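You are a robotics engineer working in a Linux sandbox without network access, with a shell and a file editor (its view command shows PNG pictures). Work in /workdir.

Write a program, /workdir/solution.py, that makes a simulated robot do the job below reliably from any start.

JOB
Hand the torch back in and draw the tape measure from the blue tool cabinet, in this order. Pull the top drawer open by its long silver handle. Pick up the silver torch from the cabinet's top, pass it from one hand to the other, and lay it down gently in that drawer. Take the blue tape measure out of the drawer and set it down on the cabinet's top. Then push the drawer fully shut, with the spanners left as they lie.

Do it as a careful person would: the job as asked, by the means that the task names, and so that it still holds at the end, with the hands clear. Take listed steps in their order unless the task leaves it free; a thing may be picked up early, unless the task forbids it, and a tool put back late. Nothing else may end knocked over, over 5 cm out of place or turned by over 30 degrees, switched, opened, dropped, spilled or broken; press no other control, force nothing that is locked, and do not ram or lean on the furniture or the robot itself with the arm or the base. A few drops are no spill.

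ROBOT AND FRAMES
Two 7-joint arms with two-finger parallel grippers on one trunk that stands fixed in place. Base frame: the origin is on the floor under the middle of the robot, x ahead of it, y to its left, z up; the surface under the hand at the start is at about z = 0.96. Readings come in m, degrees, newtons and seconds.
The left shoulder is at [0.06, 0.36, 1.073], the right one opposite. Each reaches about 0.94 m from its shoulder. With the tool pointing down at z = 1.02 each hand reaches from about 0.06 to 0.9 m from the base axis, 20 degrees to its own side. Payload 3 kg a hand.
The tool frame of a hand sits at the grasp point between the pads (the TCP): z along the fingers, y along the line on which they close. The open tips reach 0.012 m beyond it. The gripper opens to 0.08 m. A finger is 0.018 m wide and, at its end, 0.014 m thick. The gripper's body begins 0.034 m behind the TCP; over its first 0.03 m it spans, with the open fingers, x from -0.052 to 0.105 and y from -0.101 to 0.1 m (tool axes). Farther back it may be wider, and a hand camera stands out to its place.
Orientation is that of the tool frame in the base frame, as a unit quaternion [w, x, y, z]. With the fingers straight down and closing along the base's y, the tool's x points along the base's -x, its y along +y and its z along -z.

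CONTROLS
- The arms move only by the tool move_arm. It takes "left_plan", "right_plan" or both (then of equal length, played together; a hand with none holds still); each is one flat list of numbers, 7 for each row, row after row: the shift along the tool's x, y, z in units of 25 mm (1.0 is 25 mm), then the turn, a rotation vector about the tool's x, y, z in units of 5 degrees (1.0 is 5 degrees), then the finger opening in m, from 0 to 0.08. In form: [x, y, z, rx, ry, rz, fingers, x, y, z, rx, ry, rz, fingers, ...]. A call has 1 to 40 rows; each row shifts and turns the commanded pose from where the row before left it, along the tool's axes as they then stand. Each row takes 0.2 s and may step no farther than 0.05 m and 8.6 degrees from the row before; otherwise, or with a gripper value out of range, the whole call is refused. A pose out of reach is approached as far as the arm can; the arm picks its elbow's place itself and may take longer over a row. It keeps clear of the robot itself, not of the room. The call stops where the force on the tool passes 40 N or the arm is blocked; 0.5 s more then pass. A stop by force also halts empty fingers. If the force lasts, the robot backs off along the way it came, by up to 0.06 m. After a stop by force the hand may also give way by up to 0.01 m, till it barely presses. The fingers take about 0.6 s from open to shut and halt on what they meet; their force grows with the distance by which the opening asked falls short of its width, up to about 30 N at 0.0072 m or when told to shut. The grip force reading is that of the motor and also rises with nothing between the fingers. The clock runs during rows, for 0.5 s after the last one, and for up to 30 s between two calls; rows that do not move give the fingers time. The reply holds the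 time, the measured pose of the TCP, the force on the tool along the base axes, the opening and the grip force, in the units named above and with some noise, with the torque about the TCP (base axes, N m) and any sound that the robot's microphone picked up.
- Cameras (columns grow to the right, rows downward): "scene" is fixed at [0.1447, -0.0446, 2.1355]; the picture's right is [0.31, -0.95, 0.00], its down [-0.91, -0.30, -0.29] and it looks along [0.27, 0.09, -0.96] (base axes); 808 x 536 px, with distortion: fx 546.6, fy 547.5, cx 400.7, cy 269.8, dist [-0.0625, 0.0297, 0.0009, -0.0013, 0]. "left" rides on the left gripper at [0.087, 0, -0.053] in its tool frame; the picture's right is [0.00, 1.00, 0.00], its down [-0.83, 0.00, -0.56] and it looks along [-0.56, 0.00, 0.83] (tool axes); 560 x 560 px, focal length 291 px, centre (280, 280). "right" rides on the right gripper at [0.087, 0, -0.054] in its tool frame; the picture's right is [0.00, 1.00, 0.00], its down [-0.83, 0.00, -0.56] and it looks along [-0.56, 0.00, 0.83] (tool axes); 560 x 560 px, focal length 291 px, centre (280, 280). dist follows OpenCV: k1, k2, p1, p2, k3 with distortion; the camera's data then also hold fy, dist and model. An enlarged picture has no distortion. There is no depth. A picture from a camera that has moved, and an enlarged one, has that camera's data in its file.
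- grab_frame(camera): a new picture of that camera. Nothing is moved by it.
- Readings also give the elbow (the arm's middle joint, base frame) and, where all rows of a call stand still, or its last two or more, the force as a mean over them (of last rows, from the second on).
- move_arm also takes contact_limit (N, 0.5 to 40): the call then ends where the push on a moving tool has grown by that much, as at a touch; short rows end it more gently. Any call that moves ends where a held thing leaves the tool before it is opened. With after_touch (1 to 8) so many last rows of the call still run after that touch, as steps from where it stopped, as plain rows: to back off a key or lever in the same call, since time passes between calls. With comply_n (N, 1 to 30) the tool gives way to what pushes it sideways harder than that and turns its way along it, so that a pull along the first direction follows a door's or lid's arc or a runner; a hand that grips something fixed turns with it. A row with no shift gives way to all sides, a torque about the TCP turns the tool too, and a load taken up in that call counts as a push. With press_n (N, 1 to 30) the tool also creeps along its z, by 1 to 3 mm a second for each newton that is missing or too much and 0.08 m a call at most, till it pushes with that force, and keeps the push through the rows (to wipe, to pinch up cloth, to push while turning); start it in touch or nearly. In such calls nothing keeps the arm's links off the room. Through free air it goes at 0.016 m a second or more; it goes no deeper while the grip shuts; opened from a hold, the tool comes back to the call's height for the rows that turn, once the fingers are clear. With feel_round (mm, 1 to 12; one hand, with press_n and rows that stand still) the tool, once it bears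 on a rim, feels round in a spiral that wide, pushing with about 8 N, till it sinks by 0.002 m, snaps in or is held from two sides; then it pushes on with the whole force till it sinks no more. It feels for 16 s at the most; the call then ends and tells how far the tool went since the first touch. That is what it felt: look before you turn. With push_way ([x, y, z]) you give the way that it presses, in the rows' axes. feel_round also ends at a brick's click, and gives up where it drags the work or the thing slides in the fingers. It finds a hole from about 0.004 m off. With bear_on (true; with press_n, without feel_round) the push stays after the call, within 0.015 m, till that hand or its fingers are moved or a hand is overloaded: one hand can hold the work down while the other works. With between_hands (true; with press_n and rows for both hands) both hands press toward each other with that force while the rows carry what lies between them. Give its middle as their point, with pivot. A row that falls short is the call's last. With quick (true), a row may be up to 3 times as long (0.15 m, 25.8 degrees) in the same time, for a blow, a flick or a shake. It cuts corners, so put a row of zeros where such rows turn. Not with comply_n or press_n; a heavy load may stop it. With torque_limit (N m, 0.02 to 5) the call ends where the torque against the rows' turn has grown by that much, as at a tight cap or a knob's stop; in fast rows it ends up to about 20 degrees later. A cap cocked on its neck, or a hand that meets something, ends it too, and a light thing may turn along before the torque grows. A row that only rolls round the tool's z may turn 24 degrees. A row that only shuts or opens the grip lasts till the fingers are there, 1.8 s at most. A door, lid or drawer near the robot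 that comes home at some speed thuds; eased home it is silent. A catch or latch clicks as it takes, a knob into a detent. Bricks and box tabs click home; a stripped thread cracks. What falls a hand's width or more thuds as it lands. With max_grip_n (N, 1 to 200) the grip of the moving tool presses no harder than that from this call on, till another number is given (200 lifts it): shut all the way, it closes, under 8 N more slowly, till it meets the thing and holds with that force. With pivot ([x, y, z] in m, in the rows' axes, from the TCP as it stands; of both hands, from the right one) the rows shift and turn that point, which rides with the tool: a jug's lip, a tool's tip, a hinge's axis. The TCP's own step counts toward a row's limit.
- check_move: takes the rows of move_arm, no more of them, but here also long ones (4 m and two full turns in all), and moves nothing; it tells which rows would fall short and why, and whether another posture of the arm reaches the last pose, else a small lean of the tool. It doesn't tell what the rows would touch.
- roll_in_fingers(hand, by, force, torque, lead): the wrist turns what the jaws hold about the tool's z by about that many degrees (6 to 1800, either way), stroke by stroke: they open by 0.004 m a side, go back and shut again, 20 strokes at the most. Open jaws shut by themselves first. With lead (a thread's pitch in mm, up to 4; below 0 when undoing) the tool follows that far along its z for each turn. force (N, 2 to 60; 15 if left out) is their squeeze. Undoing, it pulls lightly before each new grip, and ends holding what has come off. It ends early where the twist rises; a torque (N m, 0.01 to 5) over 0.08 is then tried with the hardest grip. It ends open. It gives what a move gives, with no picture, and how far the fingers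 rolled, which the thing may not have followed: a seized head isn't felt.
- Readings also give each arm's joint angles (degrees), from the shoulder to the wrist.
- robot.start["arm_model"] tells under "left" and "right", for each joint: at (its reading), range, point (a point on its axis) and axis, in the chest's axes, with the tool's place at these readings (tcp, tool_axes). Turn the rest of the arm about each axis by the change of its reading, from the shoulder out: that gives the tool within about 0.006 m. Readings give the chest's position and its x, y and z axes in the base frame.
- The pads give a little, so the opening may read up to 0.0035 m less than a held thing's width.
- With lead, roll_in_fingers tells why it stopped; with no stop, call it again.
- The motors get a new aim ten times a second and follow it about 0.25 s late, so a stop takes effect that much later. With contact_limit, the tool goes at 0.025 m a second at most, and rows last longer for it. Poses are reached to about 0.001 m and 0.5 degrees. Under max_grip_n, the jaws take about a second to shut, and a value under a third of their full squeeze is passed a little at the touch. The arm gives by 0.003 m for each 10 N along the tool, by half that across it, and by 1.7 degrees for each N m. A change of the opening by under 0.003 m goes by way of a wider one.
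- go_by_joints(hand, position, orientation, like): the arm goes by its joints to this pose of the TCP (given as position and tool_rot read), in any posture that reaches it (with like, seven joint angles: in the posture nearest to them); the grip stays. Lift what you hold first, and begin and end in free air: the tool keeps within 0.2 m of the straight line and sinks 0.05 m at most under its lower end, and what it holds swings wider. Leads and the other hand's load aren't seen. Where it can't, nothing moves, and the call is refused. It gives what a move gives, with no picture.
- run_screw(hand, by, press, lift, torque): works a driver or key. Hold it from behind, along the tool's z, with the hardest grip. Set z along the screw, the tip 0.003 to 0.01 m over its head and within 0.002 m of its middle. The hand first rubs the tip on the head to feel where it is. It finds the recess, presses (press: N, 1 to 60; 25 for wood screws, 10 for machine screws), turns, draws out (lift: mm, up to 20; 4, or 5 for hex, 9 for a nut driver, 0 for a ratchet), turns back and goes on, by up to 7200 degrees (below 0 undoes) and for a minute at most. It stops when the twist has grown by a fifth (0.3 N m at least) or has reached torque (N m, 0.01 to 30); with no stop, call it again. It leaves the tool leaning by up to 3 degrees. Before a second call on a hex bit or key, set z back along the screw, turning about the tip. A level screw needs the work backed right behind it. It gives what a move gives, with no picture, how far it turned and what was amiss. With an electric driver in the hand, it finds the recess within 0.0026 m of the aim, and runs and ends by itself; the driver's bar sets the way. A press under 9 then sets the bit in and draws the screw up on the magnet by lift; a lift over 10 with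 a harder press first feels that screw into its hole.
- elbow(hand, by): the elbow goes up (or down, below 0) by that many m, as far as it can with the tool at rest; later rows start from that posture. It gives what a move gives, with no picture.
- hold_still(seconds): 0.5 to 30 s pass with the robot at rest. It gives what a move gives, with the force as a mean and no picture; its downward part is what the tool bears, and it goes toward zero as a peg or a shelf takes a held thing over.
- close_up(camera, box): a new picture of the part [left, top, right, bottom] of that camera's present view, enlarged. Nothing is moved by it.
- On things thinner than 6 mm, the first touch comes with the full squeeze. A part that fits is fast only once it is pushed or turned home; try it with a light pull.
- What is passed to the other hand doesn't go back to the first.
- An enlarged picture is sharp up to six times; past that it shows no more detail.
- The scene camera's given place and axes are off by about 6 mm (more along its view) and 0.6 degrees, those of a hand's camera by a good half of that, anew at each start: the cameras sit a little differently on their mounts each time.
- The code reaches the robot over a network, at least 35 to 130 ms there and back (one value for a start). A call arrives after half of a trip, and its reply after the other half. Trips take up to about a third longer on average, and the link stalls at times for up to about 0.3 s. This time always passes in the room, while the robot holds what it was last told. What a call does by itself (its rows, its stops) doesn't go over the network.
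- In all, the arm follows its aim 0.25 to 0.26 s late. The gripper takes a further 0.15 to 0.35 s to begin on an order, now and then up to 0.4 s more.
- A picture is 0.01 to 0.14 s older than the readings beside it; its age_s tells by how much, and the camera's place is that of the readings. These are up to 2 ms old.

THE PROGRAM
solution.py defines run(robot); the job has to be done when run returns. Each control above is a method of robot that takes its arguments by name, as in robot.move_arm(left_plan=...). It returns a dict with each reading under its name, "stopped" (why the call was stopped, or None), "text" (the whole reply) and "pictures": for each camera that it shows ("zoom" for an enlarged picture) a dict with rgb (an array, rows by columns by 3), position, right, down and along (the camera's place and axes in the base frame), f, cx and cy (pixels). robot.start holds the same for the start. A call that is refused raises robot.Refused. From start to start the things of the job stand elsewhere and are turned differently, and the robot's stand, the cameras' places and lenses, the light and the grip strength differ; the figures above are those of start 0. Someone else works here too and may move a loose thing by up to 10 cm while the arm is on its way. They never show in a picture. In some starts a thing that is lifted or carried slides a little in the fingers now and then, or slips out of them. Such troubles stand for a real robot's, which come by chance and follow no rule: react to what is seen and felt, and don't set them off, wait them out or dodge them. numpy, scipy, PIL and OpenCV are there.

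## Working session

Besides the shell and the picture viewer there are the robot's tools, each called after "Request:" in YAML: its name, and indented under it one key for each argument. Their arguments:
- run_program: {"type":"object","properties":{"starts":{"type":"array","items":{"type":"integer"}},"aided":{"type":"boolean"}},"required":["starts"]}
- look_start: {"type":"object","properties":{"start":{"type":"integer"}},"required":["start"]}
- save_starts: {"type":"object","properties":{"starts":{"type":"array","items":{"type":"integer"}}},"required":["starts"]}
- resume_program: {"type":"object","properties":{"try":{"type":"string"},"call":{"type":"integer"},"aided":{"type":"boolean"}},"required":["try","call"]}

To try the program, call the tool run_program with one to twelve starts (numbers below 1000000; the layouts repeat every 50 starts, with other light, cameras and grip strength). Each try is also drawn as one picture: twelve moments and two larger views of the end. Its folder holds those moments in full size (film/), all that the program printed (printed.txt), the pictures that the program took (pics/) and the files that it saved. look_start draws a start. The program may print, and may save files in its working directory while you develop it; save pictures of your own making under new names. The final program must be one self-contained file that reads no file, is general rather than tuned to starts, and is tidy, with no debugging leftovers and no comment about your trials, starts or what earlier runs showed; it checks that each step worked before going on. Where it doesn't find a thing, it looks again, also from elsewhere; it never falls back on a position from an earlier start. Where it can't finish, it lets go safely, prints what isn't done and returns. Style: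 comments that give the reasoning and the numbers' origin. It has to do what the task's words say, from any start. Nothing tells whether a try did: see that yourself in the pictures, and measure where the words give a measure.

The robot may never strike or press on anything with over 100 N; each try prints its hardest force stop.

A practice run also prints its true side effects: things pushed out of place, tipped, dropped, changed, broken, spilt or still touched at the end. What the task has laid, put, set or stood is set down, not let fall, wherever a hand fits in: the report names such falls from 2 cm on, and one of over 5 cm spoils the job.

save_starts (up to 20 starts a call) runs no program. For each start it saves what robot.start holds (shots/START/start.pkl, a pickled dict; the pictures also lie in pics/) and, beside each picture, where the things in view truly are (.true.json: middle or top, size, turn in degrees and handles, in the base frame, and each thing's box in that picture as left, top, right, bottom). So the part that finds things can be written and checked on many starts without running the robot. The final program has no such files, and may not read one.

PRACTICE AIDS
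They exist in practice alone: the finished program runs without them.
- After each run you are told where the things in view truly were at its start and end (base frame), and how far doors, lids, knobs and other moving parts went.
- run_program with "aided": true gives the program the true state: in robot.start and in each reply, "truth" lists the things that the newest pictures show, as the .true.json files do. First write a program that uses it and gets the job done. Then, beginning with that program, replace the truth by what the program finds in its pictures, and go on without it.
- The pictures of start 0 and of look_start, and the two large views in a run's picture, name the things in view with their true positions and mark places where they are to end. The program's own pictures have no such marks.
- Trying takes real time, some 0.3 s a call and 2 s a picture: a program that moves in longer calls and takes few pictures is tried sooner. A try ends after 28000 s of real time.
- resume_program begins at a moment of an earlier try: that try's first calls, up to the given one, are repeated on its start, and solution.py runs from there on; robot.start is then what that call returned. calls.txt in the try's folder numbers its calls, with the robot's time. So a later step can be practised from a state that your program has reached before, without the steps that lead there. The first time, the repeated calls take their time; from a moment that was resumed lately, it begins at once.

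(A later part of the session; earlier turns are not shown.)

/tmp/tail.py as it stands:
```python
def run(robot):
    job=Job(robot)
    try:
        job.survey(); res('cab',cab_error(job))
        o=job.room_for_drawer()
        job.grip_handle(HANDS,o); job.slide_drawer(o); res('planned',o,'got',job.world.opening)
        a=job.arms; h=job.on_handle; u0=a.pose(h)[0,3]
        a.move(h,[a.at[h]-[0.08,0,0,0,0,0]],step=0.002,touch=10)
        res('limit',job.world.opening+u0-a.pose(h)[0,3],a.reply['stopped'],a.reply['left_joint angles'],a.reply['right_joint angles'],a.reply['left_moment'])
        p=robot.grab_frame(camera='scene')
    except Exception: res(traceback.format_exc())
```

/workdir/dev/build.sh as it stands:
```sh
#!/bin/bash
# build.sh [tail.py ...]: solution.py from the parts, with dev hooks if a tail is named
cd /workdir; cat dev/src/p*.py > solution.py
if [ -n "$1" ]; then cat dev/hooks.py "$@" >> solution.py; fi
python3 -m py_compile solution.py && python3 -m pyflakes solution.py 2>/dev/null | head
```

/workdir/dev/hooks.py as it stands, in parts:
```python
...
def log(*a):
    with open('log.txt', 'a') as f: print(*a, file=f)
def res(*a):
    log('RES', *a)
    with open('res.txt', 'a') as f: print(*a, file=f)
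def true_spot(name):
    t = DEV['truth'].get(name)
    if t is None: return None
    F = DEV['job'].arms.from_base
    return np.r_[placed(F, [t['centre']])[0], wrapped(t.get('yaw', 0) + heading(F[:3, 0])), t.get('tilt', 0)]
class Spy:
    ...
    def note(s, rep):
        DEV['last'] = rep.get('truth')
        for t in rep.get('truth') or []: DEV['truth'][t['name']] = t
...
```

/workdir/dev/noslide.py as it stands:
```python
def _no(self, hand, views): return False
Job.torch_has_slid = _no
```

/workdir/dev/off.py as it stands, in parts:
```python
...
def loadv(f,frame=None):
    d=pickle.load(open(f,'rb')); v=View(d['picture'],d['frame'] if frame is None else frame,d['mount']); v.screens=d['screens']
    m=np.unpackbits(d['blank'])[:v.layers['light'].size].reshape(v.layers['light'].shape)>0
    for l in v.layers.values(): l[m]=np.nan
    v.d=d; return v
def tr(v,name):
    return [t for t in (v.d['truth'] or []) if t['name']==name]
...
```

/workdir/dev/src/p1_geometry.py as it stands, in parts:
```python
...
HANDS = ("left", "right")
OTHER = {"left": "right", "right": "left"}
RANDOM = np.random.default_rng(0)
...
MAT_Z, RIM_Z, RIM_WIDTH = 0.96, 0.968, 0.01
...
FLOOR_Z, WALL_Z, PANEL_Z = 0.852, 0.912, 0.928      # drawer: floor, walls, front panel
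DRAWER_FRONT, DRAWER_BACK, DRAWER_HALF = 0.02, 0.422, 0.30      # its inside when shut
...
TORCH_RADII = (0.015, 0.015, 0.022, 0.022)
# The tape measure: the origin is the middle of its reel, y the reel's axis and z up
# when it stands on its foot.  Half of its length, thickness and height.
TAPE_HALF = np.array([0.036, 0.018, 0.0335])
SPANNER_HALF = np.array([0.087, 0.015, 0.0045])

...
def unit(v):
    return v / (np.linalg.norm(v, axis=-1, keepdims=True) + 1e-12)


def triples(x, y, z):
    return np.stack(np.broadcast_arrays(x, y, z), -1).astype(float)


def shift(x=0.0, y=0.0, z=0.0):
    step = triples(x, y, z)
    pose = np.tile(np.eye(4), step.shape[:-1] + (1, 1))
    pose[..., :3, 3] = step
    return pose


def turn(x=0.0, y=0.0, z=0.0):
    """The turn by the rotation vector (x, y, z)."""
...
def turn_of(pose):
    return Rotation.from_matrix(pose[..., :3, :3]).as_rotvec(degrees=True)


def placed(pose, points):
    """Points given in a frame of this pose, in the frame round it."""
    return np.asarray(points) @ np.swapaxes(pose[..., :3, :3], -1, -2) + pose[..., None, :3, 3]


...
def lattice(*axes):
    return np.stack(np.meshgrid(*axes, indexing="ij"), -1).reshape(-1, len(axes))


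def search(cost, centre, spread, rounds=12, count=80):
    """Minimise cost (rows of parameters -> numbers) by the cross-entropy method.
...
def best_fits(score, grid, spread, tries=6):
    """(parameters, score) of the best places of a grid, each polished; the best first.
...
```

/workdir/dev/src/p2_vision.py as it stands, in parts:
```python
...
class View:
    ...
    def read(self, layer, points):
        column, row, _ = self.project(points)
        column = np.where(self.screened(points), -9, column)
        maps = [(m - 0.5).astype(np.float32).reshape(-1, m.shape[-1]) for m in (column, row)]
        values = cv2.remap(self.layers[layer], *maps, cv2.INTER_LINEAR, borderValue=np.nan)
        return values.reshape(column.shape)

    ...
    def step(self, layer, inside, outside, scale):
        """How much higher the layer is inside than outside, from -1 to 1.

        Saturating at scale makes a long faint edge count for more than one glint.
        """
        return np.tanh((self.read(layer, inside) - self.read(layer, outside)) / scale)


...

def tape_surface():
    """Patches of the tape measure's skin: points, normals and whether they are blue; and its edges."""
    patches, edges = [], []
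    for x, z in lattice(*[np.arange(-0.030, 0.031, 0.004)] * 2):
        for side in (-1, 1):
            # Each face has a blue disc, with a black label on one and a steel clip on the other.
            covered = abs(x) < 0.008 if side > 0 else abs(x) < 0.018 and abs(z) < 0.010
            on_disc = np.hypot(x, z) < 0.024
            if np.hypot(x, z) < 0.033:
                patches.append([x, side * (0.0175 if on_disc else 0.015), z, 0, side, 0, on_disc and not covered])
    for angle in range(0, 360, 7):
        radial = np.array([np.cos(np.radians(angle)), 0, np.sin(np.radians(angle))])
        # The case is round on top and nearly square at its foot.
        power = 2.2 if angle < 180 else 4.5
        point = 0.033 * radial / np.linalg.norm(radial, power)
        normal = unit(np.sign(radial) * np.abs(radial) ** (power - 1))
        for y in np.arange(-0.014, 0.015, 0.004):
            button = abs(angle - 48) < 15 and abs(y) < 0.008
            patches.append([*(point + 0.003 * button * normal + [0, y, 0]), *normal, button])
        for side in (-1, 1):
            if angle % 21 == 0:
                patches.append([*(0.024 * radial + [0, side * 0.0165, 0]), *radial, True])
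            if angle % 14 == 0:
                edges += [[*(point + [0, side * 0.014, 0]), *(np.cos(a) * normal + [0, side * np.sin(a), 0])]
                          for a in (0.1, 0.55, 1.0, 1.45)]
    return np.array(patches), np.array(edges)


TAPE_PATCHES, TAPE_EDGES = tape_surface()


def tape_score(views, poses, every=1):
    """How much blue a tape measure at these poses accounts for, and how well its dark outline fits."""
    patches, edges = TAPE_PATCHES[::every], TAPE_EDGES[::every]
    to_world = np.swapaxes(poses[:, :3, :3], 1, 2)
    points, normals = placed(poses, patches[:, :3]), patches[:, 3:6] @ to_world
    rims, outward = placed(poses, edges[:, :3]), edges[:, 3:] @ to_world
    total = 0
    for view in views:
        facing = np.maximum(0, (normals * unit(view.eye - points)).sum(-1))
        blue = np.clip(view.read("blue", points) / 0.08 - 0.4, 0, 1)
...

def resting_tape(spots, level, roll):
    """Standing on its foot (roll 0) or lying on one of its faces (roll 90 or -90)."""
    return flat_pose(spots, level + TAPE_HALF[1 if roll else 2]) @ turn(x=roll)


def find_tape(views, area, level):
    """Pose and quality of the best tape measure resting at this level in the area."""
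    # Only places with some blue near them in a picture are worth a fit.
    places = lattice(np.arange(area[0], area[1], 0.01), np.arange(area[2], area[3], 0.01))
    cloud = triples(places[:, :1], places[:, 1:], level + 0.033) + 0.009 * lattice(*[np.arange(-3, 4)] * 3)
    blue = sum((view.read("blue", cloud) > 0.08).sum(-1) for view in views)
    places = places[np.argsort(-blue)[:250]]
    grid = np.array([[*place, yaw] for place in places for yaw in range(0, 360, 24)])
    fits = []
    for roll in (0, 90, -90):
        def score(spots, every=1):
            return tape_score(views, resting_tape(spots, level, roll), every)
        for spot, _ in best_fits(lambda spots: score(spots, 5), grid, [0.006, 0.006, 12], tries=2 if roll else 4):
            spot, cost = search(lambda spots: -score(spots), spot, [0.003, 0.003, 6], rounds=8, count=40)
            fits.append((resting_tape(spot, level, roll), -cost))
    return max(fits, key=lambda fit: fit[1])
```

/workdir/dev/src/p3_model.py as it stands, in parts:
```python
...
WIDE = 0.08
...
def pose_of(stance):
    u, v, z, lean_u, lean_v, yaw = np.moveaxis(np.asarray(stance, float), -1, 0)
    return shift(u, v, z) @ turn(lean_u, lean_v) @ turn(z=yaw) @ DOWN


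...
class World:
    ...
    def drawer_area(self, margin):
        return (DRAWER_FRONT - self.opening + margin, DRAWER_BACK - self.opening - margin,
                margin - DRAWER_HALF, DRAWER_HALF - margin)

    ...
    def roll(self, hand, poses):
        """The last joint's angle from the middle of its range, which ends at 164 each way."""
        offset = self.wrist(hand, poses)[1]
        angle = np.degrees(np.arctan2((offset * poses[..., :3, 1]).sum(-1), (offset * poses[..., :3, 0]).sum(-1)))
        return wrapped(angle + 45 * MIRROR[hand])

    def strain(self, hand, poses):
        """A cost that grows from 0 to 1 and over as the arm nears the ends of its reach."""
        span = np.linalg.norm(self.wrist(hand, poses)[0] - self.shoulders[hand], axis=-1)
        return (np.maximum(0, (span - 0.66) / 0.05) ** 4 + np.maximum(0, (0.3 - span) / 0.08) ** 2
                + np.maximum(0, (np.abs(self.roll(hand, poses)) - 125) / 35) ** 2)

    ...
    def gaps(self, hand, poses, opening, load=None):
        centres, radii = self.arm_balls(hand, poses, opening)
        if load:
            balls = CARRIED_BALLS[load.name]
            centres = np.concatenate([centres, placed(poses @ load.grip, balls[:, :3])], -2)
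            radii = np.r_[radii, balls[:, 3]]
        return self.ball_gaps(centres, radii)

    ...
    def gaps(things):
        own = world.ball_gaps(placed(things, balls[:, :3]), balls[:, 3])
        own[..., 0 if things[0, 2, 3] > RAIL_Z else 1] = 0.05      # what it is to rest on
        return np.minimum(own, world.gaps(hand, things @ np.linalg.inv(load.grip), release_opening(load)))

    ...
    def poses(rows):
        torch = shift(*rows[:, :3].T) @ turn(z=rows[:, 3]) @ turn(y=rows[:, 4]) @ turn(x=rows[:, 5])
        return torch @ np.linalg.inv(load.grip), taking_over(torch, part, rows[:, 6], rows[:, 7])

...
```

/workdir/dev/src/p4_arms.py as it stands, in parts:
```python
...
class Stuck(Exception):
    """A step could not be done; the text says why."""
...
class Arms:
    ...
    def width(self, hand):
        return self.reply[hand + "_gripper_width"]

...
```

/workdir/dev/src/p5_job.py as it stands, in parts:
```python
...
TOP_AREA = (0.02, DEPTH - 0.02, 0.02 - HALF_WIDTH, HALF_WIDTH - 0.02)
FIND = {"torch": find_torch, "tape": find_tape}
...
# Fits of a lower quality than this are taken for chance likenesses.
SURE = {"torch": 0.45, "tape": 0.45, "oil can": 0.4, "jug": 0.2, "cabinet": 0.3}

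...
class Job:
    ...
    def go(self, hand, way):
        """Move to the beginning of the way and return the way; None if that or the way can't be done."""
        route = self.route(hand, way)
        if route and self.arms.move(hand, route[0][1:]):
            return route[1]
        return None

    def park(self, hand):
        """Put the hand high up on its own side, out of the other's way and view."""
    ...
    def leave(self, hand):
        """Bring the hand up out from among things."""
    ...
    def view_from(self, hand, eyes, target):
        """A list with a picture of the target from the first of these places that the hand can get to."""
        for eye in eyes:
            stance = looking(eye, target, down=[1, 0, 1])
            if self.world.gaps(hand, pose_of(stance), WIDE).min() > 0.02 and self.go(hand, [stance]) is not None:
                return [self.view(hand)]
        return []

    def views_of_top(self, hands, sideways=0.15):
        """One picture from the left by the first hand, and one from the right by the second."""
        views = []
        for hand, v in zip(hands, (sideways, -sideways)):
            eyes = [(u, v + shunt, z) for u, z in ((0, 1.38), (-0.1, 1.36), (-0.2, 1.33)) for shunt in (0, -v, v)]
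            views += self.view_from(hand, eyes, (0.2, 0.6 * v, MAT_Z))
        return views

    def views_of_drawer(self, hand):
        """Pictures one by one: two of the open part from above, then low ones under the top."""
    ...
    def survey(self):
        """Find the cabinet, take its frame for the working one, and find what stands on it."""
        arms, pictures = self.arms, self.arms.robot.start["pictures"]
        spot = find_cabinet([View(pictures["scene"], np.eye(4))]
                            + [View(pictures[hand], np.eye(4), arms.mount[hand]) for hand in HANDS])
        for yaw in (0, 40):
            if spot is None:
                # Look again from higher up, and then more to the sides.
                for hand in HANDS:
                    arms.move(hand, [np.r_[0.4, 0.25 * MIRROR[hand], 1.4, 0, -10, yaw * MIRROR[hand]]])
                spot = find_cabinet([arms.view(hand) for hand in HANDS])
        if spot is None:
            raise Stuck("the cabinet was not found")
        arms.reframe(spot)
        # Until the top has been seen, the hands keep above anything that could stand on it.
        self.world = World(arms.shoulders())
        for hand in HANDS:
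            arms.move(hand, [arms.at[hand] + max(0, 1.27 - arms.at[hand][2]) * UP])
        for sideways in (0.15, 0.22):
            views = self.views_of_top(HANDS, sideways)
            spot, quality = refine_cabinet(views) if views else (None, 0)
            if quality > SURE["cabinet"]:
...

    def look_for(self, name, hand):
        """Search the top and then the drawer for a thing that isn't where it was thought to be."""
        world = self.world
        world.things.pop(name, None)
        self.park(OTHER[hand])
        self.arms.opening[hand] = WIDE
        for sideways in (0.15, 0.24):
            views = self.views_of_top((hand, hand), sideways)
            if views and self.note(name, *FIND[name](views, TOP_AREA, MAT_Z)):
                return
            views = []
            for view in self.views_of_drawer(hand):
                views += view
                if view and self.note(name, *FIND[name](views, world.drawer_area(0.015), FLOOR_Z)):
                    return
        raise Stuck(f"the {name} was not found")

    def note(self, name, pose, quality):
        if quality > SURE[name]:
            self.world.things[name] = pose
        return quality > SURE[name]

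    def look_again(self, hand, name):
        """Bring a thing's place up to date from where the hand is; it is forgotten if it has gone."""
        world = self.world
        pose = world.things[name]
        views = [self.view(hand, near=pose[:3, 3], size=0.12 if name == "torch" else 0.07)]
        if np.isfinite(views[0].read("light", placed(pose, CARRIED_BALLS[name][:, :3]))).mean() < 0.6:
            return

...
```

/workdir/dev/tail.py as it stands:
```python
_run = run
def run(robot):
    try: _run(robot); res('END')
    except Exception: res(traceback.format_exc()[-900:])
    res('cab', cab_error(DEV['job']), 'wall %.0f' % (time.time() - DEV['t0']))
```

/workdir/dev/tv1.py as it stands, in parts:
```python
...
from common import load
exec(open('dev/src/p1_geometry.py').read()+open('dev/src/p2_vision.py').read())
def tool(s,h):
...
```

View /workdir/dev/sheet.png

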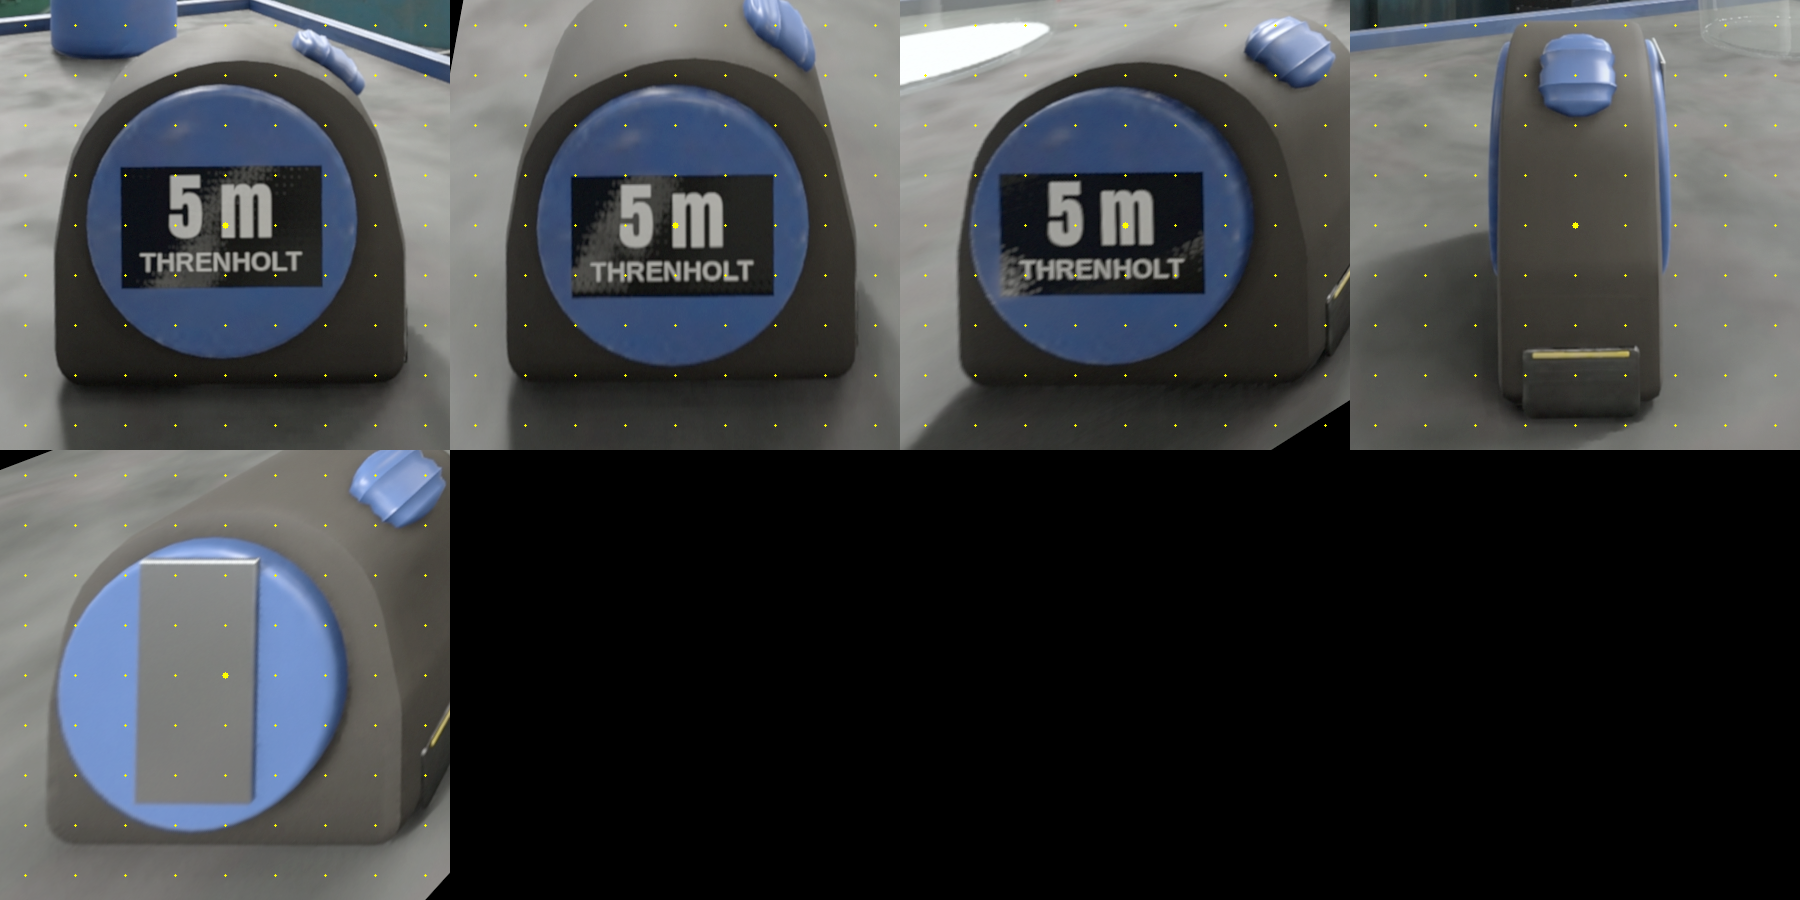

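```bash
cd /workdir; python3 - <<'E'
s=open('dev/src/p2_vision.py').read()
a=s.index('def tape_surface():'); b=s.index('def resting_tape(')
new='''def tape_surface():
    """The tape measure's skin in patches 0.004 square, and points on its edges.

    A patch is a point, a normal as long as its share of that square, and whether it is blue.
    """
    corners = np.array(TAPE_OUTLINE + TAPE_OUTLINE[:1])
    run = np.r_[0, np.cumsum(np.linalg.norm(np.diff(corners, axis=0), axis=1))]
    x, z = (np.interp(np.arange(0, run[-1], 0.004), run, each) for each in corners.T)
    outline = triples(x, 0, z)
    normals = unit(np.cross([0, -1, 0], np.roll(outline, 1, 0) - np.roll(outline, -1, 0)))
    patches, edges = [], []
    for k, (point, normal) in enumerate(zip(outline, normals)):
        for y in np.arange(-0.014, 0.015, 0.004):
            lock = np.hypot(point[0] - 0.02, point[2] - 0.027) < 0.009 and abs(y) < 0.008
            patches.append([*(point + 0.003 * lock * normal + [0, y, 0]), *normal, lock])
        if k % 2:
            edges += [[*(point + [0, side * 0.0155, 0]), *(np.cos(a) * normal + [0, side * np.sin(a), 0])]
                      for side in (-1, 1) for a in (0.1, 0.55, 1.0, 1.45)]
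    for side in (-1, 1):
        # Each face has a raised blue disc, with a steel clip on one and a black label on the other.
        half_x, half_z = (0.012, 0.024) if side > 0 else (0.02, 0.012)
        for x, z in lattice(*[np.arange(-0.030, 0.031, 0.004)] * 2):
            disc = np.hypot(x, z) < 0.027
            if z < 0 or np.hypot(x, z) < 0.032:
                patches.append([x - 0.002, side * (0.018 if disc else 0.016), z, 0, side, 0,
                                disc and (abs(x) > half_x or abs(z) > half_z)])
        # From the edge only the discs' rims show, and only till the case hides them.
        for angle in np.radians(np.arange(0, 360, 9)):
            x, z = np.cos(angle), np.sin(angle)
            patches.append([0.026 * x - 0.002, side * 0.018, 0.026 * z, 0.6 * x, 0.8 * side, 0.6 * z, True])
    return np.array(patches), np.array(edges)


TAPE_PATCHES, TAPE_EDGES = tape_surface()


def tape_score(views, poses, every=1):
    """How well the blue and the dark outline of a tape measure at these poses fit, summed over the views."""
    patches, edges = TAPE_PATCHES[::every], TAPE_EDGES[::every]
    to_world = np.swapaxes(poses[:, :3, :3], 1, 2)
    points, normals = placed(poses, patches[:, :3]), patches[:, 3:6] @ to_world
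    rims, outward = placed(poses, edges[:, :3]), edges[:, 3:] @ to_world
    total = 0
    for view in views:
        area = every * np.maximum(0, (normals * unit(view.eye - points)).sum(-1))
        blue = np.clip(view.read("blue", points) / 0.08 - 0.4, 0, 1)
        match = np.nansum(area * np.where(patches[:, 6], 2 * blue - 1, -blue), -1)
        # A face seen square on has some 100 blue patches, the edge a third of that.  Dividing by
        # the root of the number, as in a correlation, keeps the two comparable.
        total += match / np.sqrt(100 * (area * patches[:, 6] * np.isfinite(blue)).sum(-1) + 500)
        grazing = np.exp(-((outward * unit(view.eye - rims)).sum(-1) / 0.2) ** 2)
        darker = view.step("light", rims + 0.002 * outward, rims - 0.002 * outward, 0.25)
        total += 0.5 * np.nansum(grazing * darker, -1) / grazing.sum(-1)
    return total


'''
open('dev/src/p2_vision.py','w').write(s[:a]+new+s[b:])
s=open('dev/src/p1_geometry.py').read()
a=s.index('# The tape measure: the origin'); b=s.index('SPANNER_HALF')
s=s[:a]+'''# The tape measure: x points to its hook, y along the reel's axis and z up when it stands
# on its foot.  Half of its length, thickness and height, and its outline in x and z.
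TAPE_HALF = np.array([0.036, 0.018, 0.033])
TAPE_OUTLINE = [(-0.032, -0.033), (0.032, -0.033), (0.035, -0.03), (0.035, -0.005), (0.029, 0.016), (0.022, 0.026),
                (0.012, 0.031), (0.002, 0.032), (-0.01, 0.03), (-0.022, 0.023), (-0.031, 0.011), (-0.035, -0.005),
                (-0.035, -0.03)]
'''+s[b:]
open('dev/src/p1_geometry.py','w').write(s)
E
cat > dev/t2.py <<'E'
exec(open('/workdir/dev/off.py').read())
def true_tape(v):
    t=tr(v,'tape measure')[0]; F=v.d['frame']
    return F@shift(*t['centre'])@turn(z=t['yaw'])
print(len(TAPE_PATCHES), (TAPE_PATCHES[:5,3:6]))
for f in sorted(glob.glob('/workdir/runs/01[789]_start10/v*.pkl')):
    v=loadv(f)
    if not tr(v,'tape measure'): continue
    P=true_tape(v); lv=MAT_Z if P[2,3]>.93 else FLOOR_Z
    if np.isfinite(v.read('light',placed(P,TAPE_PATCHES[:,:3])[None])).mean()<0.3: continue
    area=TOP_AREA if lv==MAT_Z else (DRAWER_FRONT-v.d['opening']+.015,DRAWER_BACK-v.d['opening']-.015,-.285,.285)
    t=time.time(); Q,q=find_tape([v],area,lv)
    E=np.linalg.inv(P)@Q
    print(f[14:17],f[-7:-4],'d %.2f'%np.linalg.norm(v.eye-P[:3,3]),'true q %.2f'%tape_score([v],P[None])[0],'q %.2f'%q,(E[:3,3]*1000).round(1),turn_of(E).round(),'%.1fs'%(time.time()-t))
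E
python3 dev/t2.py; cat dev/common.py | head -20
```

```text
1016 [[-0.346 -0.    -0.938]
 [-0.346 -0.    -0.938]
 [-0.346 -0.    -0.938]
 [-0.346 -0.    -0.938]
 [-0.346 -0.    -0.938]]
017 v03 d 0.44 true q 0.72 q 0.80 [ 0.8 -0.2 -1. ] [0. 0. 2.] 2.5s
017 v04 d 0.36 true q 0.37 q 0.67 [ 1.  -1.2 -1. ] [0. 0. 0.] 2.1s
017 v15 d 0.56 true q 0.45 q 0.65 [ 5.5  0.7 -1. ] [  0.   0. -21.] 2.0s
018 v03 d 0.44 true q 0.72 q 0.80 [ 0.3 -0.4 -1. ] [0. 0. 2.] 1.9s
018 v04 d 0.36 true q 0.32 q 0.66 [ 1.6 -1.4 -1. ] [ 0.  0. -0.] 2.1s
018 v09 d 0.66 true q 0.26 q 0.37 [ 1.7  6.  -1. ] [ 0.  0. -6.] 2.2s
018 v17 d 0.45 true q 0.70 q 0.76 [ 1.  -0.1 -1. ] [0. 0. 2.] 2.2s
018 v24 d 0.20 true q 0.58 q 0.04 [ 90.  -32.4  -1. ] [  0.   0. -15.] 2.5s
018 v25 d 0.20 true q 0.60 q 0.07 [-203.3 -259.8   -1. ] [  0.   0. -53.] 2.2s
018 v28 d 0.45 true q 0.70 q 0.77 [ 0.8 -0.3 -1. ] [0. 0. 2.] 1.9s
018 v29 d 0.20 true q 0.31 q 0.04 [-10.5 101.  -16. ] [  11. -122. -122.] 2.0s
018 v30 d 0.20 true q 0.33 q 0.00 [ -75.3 -463.6   -1. ] [  -0.   -0. -146.] 2.0s
018 v33 d 0.45 true q 0.70 q 0.76 [ 1.  0. -1.] [0. 0. 2.] 2.1s
018 v34 d 0.20 true q 0.56 q 0.03 [ 82. -33.  -1.] [  0.   0. -27.] 2.0s
018 v35 d 0.20 true q 0.58 q 0.09 [-187.3 -278.8  -16. ] [-72. -64.  64.] 2.2s
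018 v36 d 0.16 true q 0.64 q 0.08 [ 85.3 -29.6  -1. ] [  0.   0. -20.] 2.2s
018 v37 d 0.16 true q 0.64 q 0.06 [-205.8 -256.3  -16. ] [-78. -53.  53.] 2.3s
018 v38 d 0.12 true q 0.61 q 0.76 [ 1.8 -0.5 -1. ] [0. 0. 1.] 2.2s
018 v39 d 0.12 true q 0.66 q 0.22 [47.3 -2.5 -1. ] [  0.   0. 171.] 2.1s
018 v40 d 0.16 true q 0.55 q 0.69 [ 1.9 -0.1  0. ] [0. 0. 2.] 2.0s
018 v41 d 0.16 true q 0.54 q 0.66 [ 2.4 -0.1  0. ] [0. 0. 2.] 2.0s
018 v42 d 0.45 true q 0.39 q 0.48 [2.6 0.  0. ] [ 0.  0. -0.] 2.1s
018 v43 d 0.43 true q 0.17 q 0.34 [ 3.8 -0.1  0. ] [0. 0. 3.] 1.9s
019 v01 d 0.16 true q 0.83 q 1.18 [1.3 2.4 0. ] [0. 0. 1.] 2.0s
019 v02 d 0.17 true q 0.81 q 1.08 [1.1 1.7 0. ] [0. 0. 2.] 1.8s
019 v03 d 0.18 true q 0.86 q 0.98 [-0.   1.6  0. ] [0. 0. 0.] 1.7s
019 v04 d 0.18 true q 0.53 q 0.54 [-0.2  0.   0. ] [0. 0. 1.] 2.0s
019 v05 d 0.18 true q 0.63 q 0.79 [-1.7 -0.8  0. ] [ 0.  0. -2.] 1.8s
import pickle,json,numpy as np
def load(i):
    s=pickle.load(open(f'/workdir/shots/{i}/start.pkl','rb'))
    th={}
    for c in ['scene','left','right']:
        for t in json.load(open(f'/workdir/shots/{i}/pics/000_{c}.true.json'))['things']:
            th[t['name']]=t
    return s,th
import cv2
def proj(c,P):
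    d=np.asarray(P,float)-c['position']; z=d@c['along']; x=(d@c['right'])/z; y=(d@c['down'])/z
    if 'dist' in c:
        k1,k2,p1,p2,k3=c['dist']; r=x*x+y*y; g=1+k1*r+k2*r*r+k3*r**3
        x,y=x*g+2*p1*x*y+p2*(r+2*x*x),y*g+p1*(r+2*y*y)+2*p2*x*y
    return np.stack([c['cx']+c['f']*x,c['cy']+c.get('fy',c['f'])*y],-1)
def ortho(c,o,ex,ey,nx,ny,s):
    X,Y=np.meshgrid(np.arange(nx)*s,np.arange(ny)*s)
    P=np.array(o)+X[...,None]*np.array(ex)+Y[...,None]*np.array(ey)
    u=proj(c,P).astype('float32')-0.5
    return cv2.remap(c['rgb'],u[...,0],u[...,1],cv2.INTER_CUBIC)
```

```bash
cd /workdir; python3 - <<'E'
s=open('dev/src/p2_vision.py').read()
a=s.index('def find_tape(')
new='''def find_tape(views, area, level):
    """Pose and quality of the best tape measure resting at this level in the area."""
    places = lattice(np.arange(area[0], area[1], 0.004), np.arange(area[2], area[3], 0.004))
    around = 0.035 * turn(z=np.arange(0, 360, 45))[:, :3, 0]
    fits = []
    for roll, tries in ((0, 5), (90, 2), (-90, 2)):
        def score(spots, every=1):
            return tape_score(views, resting_tape(spots, level, roll), every)

        # Only those poses are tried that put a blue part of it on a small blue spot of a picture.
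        grid = []
        for part in placed(resting_tape([0, 0, 0], level, roll), TAPE_BLUE_PARTS):
            blue = [view.read("blue", triples(*places.T, part[2])[:, None] + np.vstack([0 * around[0], around])) > 0.08
                    for view in views]
            likely = sum(each[:, 0] * (8 - each[:, 1:].sum(1)) for each in blue) + RANDOM.random(len(places))
            for yaw in range(0, 360, 15):
                chosen = places[np.argsort(-likely)[:60]] - placed(turn(z=yaw), [part])[0, :2]
                grid.append(triples(*chosen.T, yaw))
        for spot, _ in best_fits(lambda spots: score(spots, 7), np.vstack(grid), [0.005, 0.005, 10], tries):
            spot, cost = search(lambda spots: -score(spots), spot, [0.003, 0.003, 6], rounds=8, count=40)
            fits.append((resting_tape(spot, level, roll), -cost))
    return max(fits, key=lambda fit: fit[1])

'''
s=s[:a]+new
s=s.replace('''TAPE_PATCHES, TAPE_EDGES = tape_surface()
''','''TAPE_PATCHES, TAPE_EDGES = tape_surface()
# The lock, and the foot of each disc.
TAPE_BLUE_PARTS = [(0.022, 0, 0.029), (-0.002, -0.018, -0.019), (-0.002, 0.018, -0.019)]
''')
open('dev/src/p2_vision.py','w').write(s)
E
python3 dev/t2.py
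```

```text
1016 [[-0.346 -0.    -0.938]
 [-0.346 -0.    -0.938]
 [-0.346 -0.    -0.938]
 [-0.346 -0.    -0.938]
 [-0.346 -0.    -0.938]]
017 v03 d 0.44 true q 0.72 q 0.80 [ 0.5  0.  -1. ] [0. 0. 2.] 2.1s
017 v04 d 0.36 true q 0.37 q 0.67 [ 1.1 -1.2 -1. ] [0. 0. 1.] 1.8s
017 v15 d 0.56 true q 0.45 q 0.63 [ 6.4 -1.9 -1. ] [  0.   0. -25.] 1.8s
018 v03 d 0.44 true q 0.72 q 0.80 [ 0.3 -0.4 -1. ] [0. 0. 2.] 1.8s
018 v04 d 0.36 true q 0.32 q 0.66 [ 1.6 -1.4 -1. ] [ 0.  0. -0.] 1.8s
018 v09 d 0.66 true q 0.26 q 0.39 [ 2.2  3.9 -1. ] [ 0.  0. -9.] 1.9s
018 v17 d 0.45 true q 0.70 q 0.76 [ 1.  -0.1 -1. ] [0. 0. 2.] 1.9s
018 v24 d 0.20 true q 0.58 q 0.71 [ 2.2 -0.4 -1. ] [0. 0. 1.] 1.8s
018 v25 d 0.20 true q 0.60 q 0.73 [ 1.4 -0.2 -1. ] [0. 0. 1.] 1.9s
018 v28 d 0.45 true q 0.70 q 0.77 [ 0.6 -0.2 -1. ] [0. 0. 1.] 1.8s
018 v29 d 0.20 true q 0.31 q 0.34 [-0.7 -0.5 -1. ] [ 0.  0. -2.] 1.8s
018 v30 d 0.20 true q 0.33 q 0.41 [ 1.6 -1.  -1. ] [ 0.  0. -2.] 1.7s
018 v33 d 0.45 true q 0.70 q 0.76 [ 0.9 -0.1 -1. ] [0. 0. 2.] 1.7s
018 v34 d 0.20 true q 0.56 q 0.69 [ 2.1  0.  -1. ] [ 0.  0. -1.] 1.8s
018 v35 d 0.20 true q 0.58 q 0.70 [ 1.1 -0.3 -1. ] [0. 0. 1.] 1.8s
018 v36 d 0.16 true q 0.64 q 0.72 [ 1.8  0.3 -1. ] [ 0.  0. -1.] 1.8s
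018 v37 d 0.16 true q 0.64 q 0.74 [ 2.3  0.2 -1. ] [ 0.  0. -2.] 1.7s
018 v38 d 0.12 true q 0.61 q 0.76 [ 1.8 -0.5 -1. ] [0. 0. 1.] 1.8s
018 v39 d 0.12 true q 0.66 q 0.75 [ 0.5 -0.5 -1. ] [0. 0. 1.] 1.7s
018 v40 d 0.16 true q 0.55 q 0.69 [ 1.9 -0.1  0. ] [0. 0. 2.] 1.8s
018 v41 d 0.16 true q 0.54 q 0.66 [ 2.4 -0.1  0. ] [0. 0. 2.] 1.9s
018 v42 d 0.45 true q 0.39 q 0.48 [2.6 0.  0. ] [ 0.  0. -0.] 1.8s
018 v43 d 0.43 true q 0.17 q 0.34 [ 3.8 -0.2  0. ] [0. 0. 3.] 1.8s
019 v01 d 0.16 true q 0.83 q 1.21 [1.3 2.2 0. ] [0. 0. 0.] 1.9s
019 v02 d 0.17 true q 0.81 q 1.08 [1.2 1.7 0. ] [0. 0. 2.] 1.9s
019 v03 d 0.18 true q 0.86 q 0.98 [-0.   1.6  0. ] [0. 0. 0.] 1.9s
019 v04 d 0.18 true q 0.53 q 0.55 [ 0.8 -0.1  0. ] [0. 0. 1.] 1.9s
019 v05 d 0.18 true q 0.63 q 0.79 [-1.7 -0.8  0. ] [ 0.  0. -2.] 1.8s
```

```bash
cd /workdir; python3 - <<'E'
s=open('dev/src/p5_job.py').read()
s=s.replace('''SURE = {"torch": 0.45, "tape": 0.45,''','''SURE = {"torch": 0.5, "tape": 0.28,''')
s=s.replace('''            if self.world.gaps(hand, pose_of(stance), WIDE).min() > 0.02 and self.go(hand, [stance]) is not None:
''','''            free = self.world.gaps(hand, pose_of(stance), WIDE).min() > 0.02 and self.world.strain(hand, pose_of(stance)) < 2
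            if free and self.go(hand, [stance]) is not None:
''')
a=s.index('    def look_for('); b=s.index('    def note(self')
s=s[:a]+'''    def look_for(self, name, hand):
        """Search the top and the drawer for a thing that isn't where it was thought to be."""
        world = self.world
        world.things.pop(name, None)
        self.park(OTHER[hand])
        self.arms.opening[hand] = WIDE

        def sightings(sideways):
            views = self.views_of_top((hand, hand), sideways)
            if views:
                yield FIND[name](views, TOP_AREA, MAT_Z)
            views = []
            for view in self.views_of_drawer(hand):
                views += view
                if view:
                    yield FIND[name](views, world.drawer_area(0.015), FLOOR_Z)

        for sideways in (0.15, 0.24):
            best = None, -np.inf
            for sighting in sightings(sideways):
                best = max(best, sighting, key=lambda fit: fit[1])
                # A doubtful fit is only taken once everywhere else has been looked at.
                if best[1] > SURE[name] + 0.2:
                    break
            if self.note(name, *best):
                return
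        raise Stuck(f"the {name} was not found")

'''+s[b:]
s=s.replace('''        for hand in HANDS:
            self.arms.opening[hand] = WIDE if self.arms.width(hand) > 0.015 else 0.02
            self.leave(hand)
''','''        for hand in HANDS:
            # Jaws that have snapped shut are opened only once they are clear of everything.
            self.arms.opening[hand] = WIDE if self.arms.width(hand) > 0.015 else 0.02
            if self.arms.at[hand][2] < 1.1:
                self.leave(hand)
''')
open('dev/src/p5_job.py','w').write(s)
h=open('dev/hooks.py').read()
h+='''
_lid = Job.look_in_drawer
def _spy_lid(self, hand):
    _lid(self, hand); t = true_spot('tape measure'); o = self.world.opening; p = self.world.things.get('tape')
    res('open %.3f' % o, 'tape true', None if t is None else 'depth %.3f lat %.3f yaw %.0f' % (t[0], t[1], t[3]), 'err', None if p is None or t is None else ((p[:2, 3] - t[:2]) * 1000).round(), 'spanners', len(self.world.spanners))
Job.look_in_drawer = _spy_lid
'''
open('dev/hooks.py','w').write(h)
E
cat > dev/sm <<'E'
#!/usr/bin/env python3
# sm RUN: notable lines of each try of that run
import sys,glob,re
import numpy as np
for d in sorted(glob.glob('/workdir/runs/%03d_*'%int(sys.argv[1])),key=lambda d:int(d.split('start')[1])):
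    print('==',d.split('/')[-1]); last=np.zeros(3); prev=''; tb=[]; call=''
    for l in open(d+'/log.txt'):
        l=re.sub(' +',' ',l.strip()).replace('[ ','[').replace(' ]',']')
        if l.startswith('#') and 'check' not in l: call=l.split()[0]
        if l.startswith('inhand'):
            e=np.array(re.findall(r'[-\d.]+',l.split(']')[0]),float)
            if np.linalg.norm(e-last)>5: print('  ',call,l[:48])
            last=e
        elif l.startswith('>> reach_for'): last=np.zeros(3)
        elif 'stopped in' in l and not ('T3' in l and 'as much as was asked' in l) or 'SHORT' in l or 'thud' in l:
            print('  ',re.sub(r' q \[.*?\]','',re.sub(r'stopped in row (\d+) \(\w+ hand\)',r'STOP\1',l).replace('the force on the tool changed by as much as was asked','touch').split('; the comm')[0])[:150])
        elif l.startswith('>> look_for') or l.startswith('<< slid True'): print('  ',call,l[:130])
        elif l.startswith('RES') and not l.startswith('RES Trace'): print('  ',l[4:150])
        elif re.match(r'\S*(Error|Stuck|Dropped|Refused)\b',l): print('  !!',prev[:80],l[:150])
        if l.startswith('File'): prev=l.split(',',1)[1]
E
chmod +x dev/sm; dev/build.sh dev/noslide.py dev/tail.py
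```

```text
(no output)
```

Request:
run_program:
  starts: [1,2,3,4,5,6]
  aided: true

```text
start 1: the program ran to its end; ended at 43 s after 21 calls; force stops 0; side effects: none; picture: runs/020_start1/film.png
truly, at the start (base frame, m): top tool cabinet drawer middle [0.671, 0.01, 0.872], slid to 0.0 (shut 0.0, open 0.375); torch middle [0.663, 0.101, 0.982], turned -20.0 degrees; tool cabinet top top [0.77, 0.01, 0.96], turned -90.0 degrees; oil can middle [0.67, -0.24, 1.053], turned -80.0 degrees; measuring jug middle [0.9, -0.23, 1.032], turned -60.0 degrees
truly, at the end (base frame, m): top tool cabinet drawer middle [0.429, 0.01, 0.872], slid to 0.2418 (shut 0.0, open 0.375); torch middle [0.663, 0.101, 0.982], turned -20.0 degrees; tape measure middle [0.498, -0.258, 0.886], turned -29.0 degrees; tool cabinet top top [0.77, 0.01, 0.96], turned -90.0 degrees; spanner middle [0.517, 0.177, 0.856], turned -3.0 degrees; spanner middle [0.527, 0.01, 0.856], turned 0.0 degrees; spanner middle [0.52, -0.157, 0.856], turned 0.0 degrees; polisher switch middle [0.565, -0.67, 0.933], turned to 0.0 degrees (shut 0.0, open 90.0); second tool cabinet drawer middle [0.671, 0.01, 0.779], slid to 0.0 (shut 0.0, open 0.375)
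truly, parts that move: top tool cabinet drawer slides from 0 (shut) to 375 (open) mm: 0 at the start, 0 to 241.8 on the way, 241.8 at the end; polisher switch turns from 0 (shut) to 90 (open) degrees: 0 at the start, 0 to 0 on the way, 0 at the end; second tool cabinet drawer slides from 0 (shut) to 375 (open) mm: 0 at the start, 0 to 0 on the way, 0 at the end

start 2: the program ran to its end; ended at 238 s after 120 calls; force stops 0; side effects: none; picture: runs/020_start2/film.png
truly, at the start (base frame, m): top tool cabinet drawer middle [0.571, -0.04, 0.872], slid to 0.0 (shut 0.0, open 0.375); torch middle [0.692, 0.149, 0.982], turned 158.0 degrees; tool cabinet top top [0.67, -0.04, 0.96], turned -90.0 degrees; oil can middle [0.57, -0.19, 1.053], turned -80.0 degrees; measuring jug middle [0.8, -0.28, 1.032], turned -60.0 degrees
truly, at the end (base frame, m): top tool cabinet drawer middle [0.571, -0.04, 0.872], slid to 0.0 (shut 0.0, open 0.375); torch middle [0.659, -0.131, 0.872], turned -1.0 degrees; tape measure middle [0.622, -0.043, 0.993], turned -173.0 degrees; tool cabinet top top [0.67, -0.04, 0.96], turned -90.0 degrees; polisher switch middle [0.465, -0.72, 0.933], turned to 0.0 degrees (shut 0.0, open 90.0)
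truly, parts that move: top tool cabinet drawer slides from 0 (shut) to 375 (open) mm: 0 at the start, 0 to 267 on the way, 0 at the end; polisher switch turns from 0 (shut) to 90 (open) degrees: 0 at the start, 0 to 0 on the way, 0 at the end; vice screw bar turns from 0 (shut) to 200 (open) degrees: 0 at the start, 0 to 0 on the way, 0 at the end; vice jaw slides from 0 (shut) to 80 (open) mm: 0 at the start, 0 to 0 on the way, 0 at the end

start 3: the program ran to its end; ended at 228 s after 99 calls; force stops 0; side effects: none; picture: runs/020_start3/film.png
truly, at the start (base frame, m): top tool cabinet drawer middle [0.621, 0.01, 0.872], slid to 0.0 (shut 0.0, open 0.375); torch middle [0.672, 0.206, 0.982], turned -86.0 degrees; tool cabinet top top [0.72, 0.01, 0.96], turned -90.0 degrees; oil can middle [0.62, -0.133, 1.053], turned -80.0 degrees; measuring jug middle [0.85, -0.23, 1.032], turned -60.0 degrees
truly, at the end (base frame, m): top tool cabinet drawer middle [0.621, 0.01, 0.872], slid to 0.0 (shut 0.0, open 0.375); torch middle [0.807, -0.081, 0.871], turned 170.0 degrees; tape measure middle [0.677, 0.042, 0.993], turned -149.0 degrees; tool cabinet top top [0.72, 0.01, 0.96], turned -90.0 degrees; polisher switch middle [0.515, -0.67, 0.933], turned to 0.0 degrees (shut 0.0, open 90.0)
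truly, parts that move: top tool cabinet drawer slides from 0 (shut) to 375 (open) mm: 0 at the start, 0 to 337.3 on the way, 0 at the end; vice jaw slides from 0 (shut) to 80 (open) mm: 0 at the start, 0 to 0 on the way, 0 at the end; polisher switch turns from 0 (shut) to 90 (open) degrees: 0 at the start, 0 to 0 on the way, 0 at the end

start 4: the program ran to its end; ended at 232 s after 97 calls; force stops 0; side effects: none; picture: runs/020_start4/film.png
truly, at the start (base frame, m): top tool cabinet drawer middle [0.621, 0.06, 0.872], slid to 0.0 (shut 0.0, open 0.375); torch middle [0.779, 0.157, 0.982], turned -65.0 degrees; tool cabinet top top [0.72, 0.06, 0.96], turned -90.0 degrees; oil can middle [0.62, -0.194, 1.053], turned -80.0 degrees; measuring jug middle [0.85, -0.18, 1.032], turned -60.0 degrees
truly, at the end (base frame, m): top tool cabinet drawer middle [0.621, 0.06, 0.872], slid to 0.0 (shut 0.0, open 0.375); torch middle [0.79, -0.044, 0.869], turned 172.0 degrees; tape measure middle [0.67, 0.056, 0.993], turned 11.0 degrees; tool cabinet top top [0.72, 0.06, 0.96], turned -90.0 degrees; polisher switch middle [0.515, -0.62, 0.933], turned to 0.0 degrees (shut 0.0, open 90.0)
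truly, parts that move: top tool cabinet drawer slides from 0 (shut) to 375 (open) mm: 0 at the start, 0 to 311.9 on the way, 0 at the end; polisher switch turns from 0 (shut) to 90 (open) degrees: 0 at the start, 0 to 0 on the way, 0 at the end

start 5: the program ran to its end; ended at 42 s after 21 calls; force stops 0; side effects: none; picture: runs/020_start5/film.png
truly, at the start (base frame, m): top tool cabinet drawer middle [0.621, -0.04, 0.872], slid to 0.0 (shut 0.0, open 0.375); torch middle [0.642, 0.213, 0.982], turned 12.0 degrees; tool cabinet top top [0.72, -0.04, 0.96], turned -90.0 degrees; oil can middle [0.552, -0.23, 1.053], turned -80.0 degrees; measuring jug middle [0.85, -0.28, 1.032], turned -60.0 degrees
truly, at the end (base frame, m): top tool cabinet drawer middle [0.392, -0.04, 0.872], slid to 0.2293 (shut 0.0, open 0.375); torch middle [0.642, 0.213, 0.982], turned 12.0 degrees; tape measure middle [0.336, -0.053, 0.886], turned -154.0 degrees; tool cabinet top top [0.72, -0.04, 0.96], turned -90.0 degrees; spanner middle [0.479, 0.127, 0.856], turned -3.0 degrees; spanner middle [0.49, -0.04, 0.856], turned 0.0 degrees; spanner middle [0.482, -0.207, 0.856], turned 0.0 degrees; polisher switch middle [0.515, -0.72, 0.933], turned to 0.0 degrees (shut 0.0, open 90.0); second tool cabinet drawer middle [0.621, -0.04, 0.779], slid to 0.0 (shut 0.0, open 0.375)
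truly, parts that move: top tool cabinet drawer slides from 0 (shut) to 375 (open) mm: 0 at the start, 0 to 229.3 on the way, 229.3 at the end; polisher switch turns from 0 (shut) to 90 (open) degrees: 0 at the start, 0 to 0 on the way, 0 at the end; second tool cabinet drawer slides from 0 (shut) to 375 (open) mm: 0 at the start, 0 to 0 on the way, 0 at the end

start 6: the program ran to its end; ended at 49 s after 21 calls; force stops 0; side effects: none; picture: runs/020_start6/film.png
truly, at the start (base frame, m): top tool cabinet drawer middle [0.771, -0.04, 0.872], slid to 0.0 (shut 0.0, open 0.375); torch middle [0.824, 0.18, 0.982], turned -143.0 degrees; tool cabinet top top [0.87, -0.04, 0.96], turned -90.0 degrees; oil can middle [0.722, -0.23, 1.053], turned -80.0 degrees
truly, at the end (base frame, m): top tool cabinet drawer middle [0.403, -0.04, 0.872], slid to 0.3678 (shut 0.0, open 0.375); torch middle [0.824, 0.18, 0.982], turned -143.0 degrees; top tool cabinet drawer inside top [0.493, -0.04, 0.852], turned -90.0 degrees; tool cabinet top top [0.87, -0.04, 0.96], turned -90.0 degrees; spanner middle [0.491, 0.127, 0.856], turned -3.0 degrees; spanner middle [0.501, -0.04, 0.856], turned 0.0 degrees; spanner middle [0.493, -0.207, 0.856], turned 0.0 degrees
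truly, parts that move: top tool cabinet drawer slides from 0 (shut) to 375 (open) mm: 0 at the start, 0 to 367.8 on the way, 367.8 at the end; second tool cabinet drawer slides from 0 (shut) to 375 (open) mm: 0 at the start, 0 to 0 on the way, 0 at the end; third tool cabinet drawer slides from 0 (shut) to 375 (open) mm: 0 at the start, 0 to 0 on the way, 0 at the end; fourth tool cabinet drawer slides from 0 (shut) to 375 (open) mm: 0 at the start, 0 to 0 on the way, 0 at the end
```

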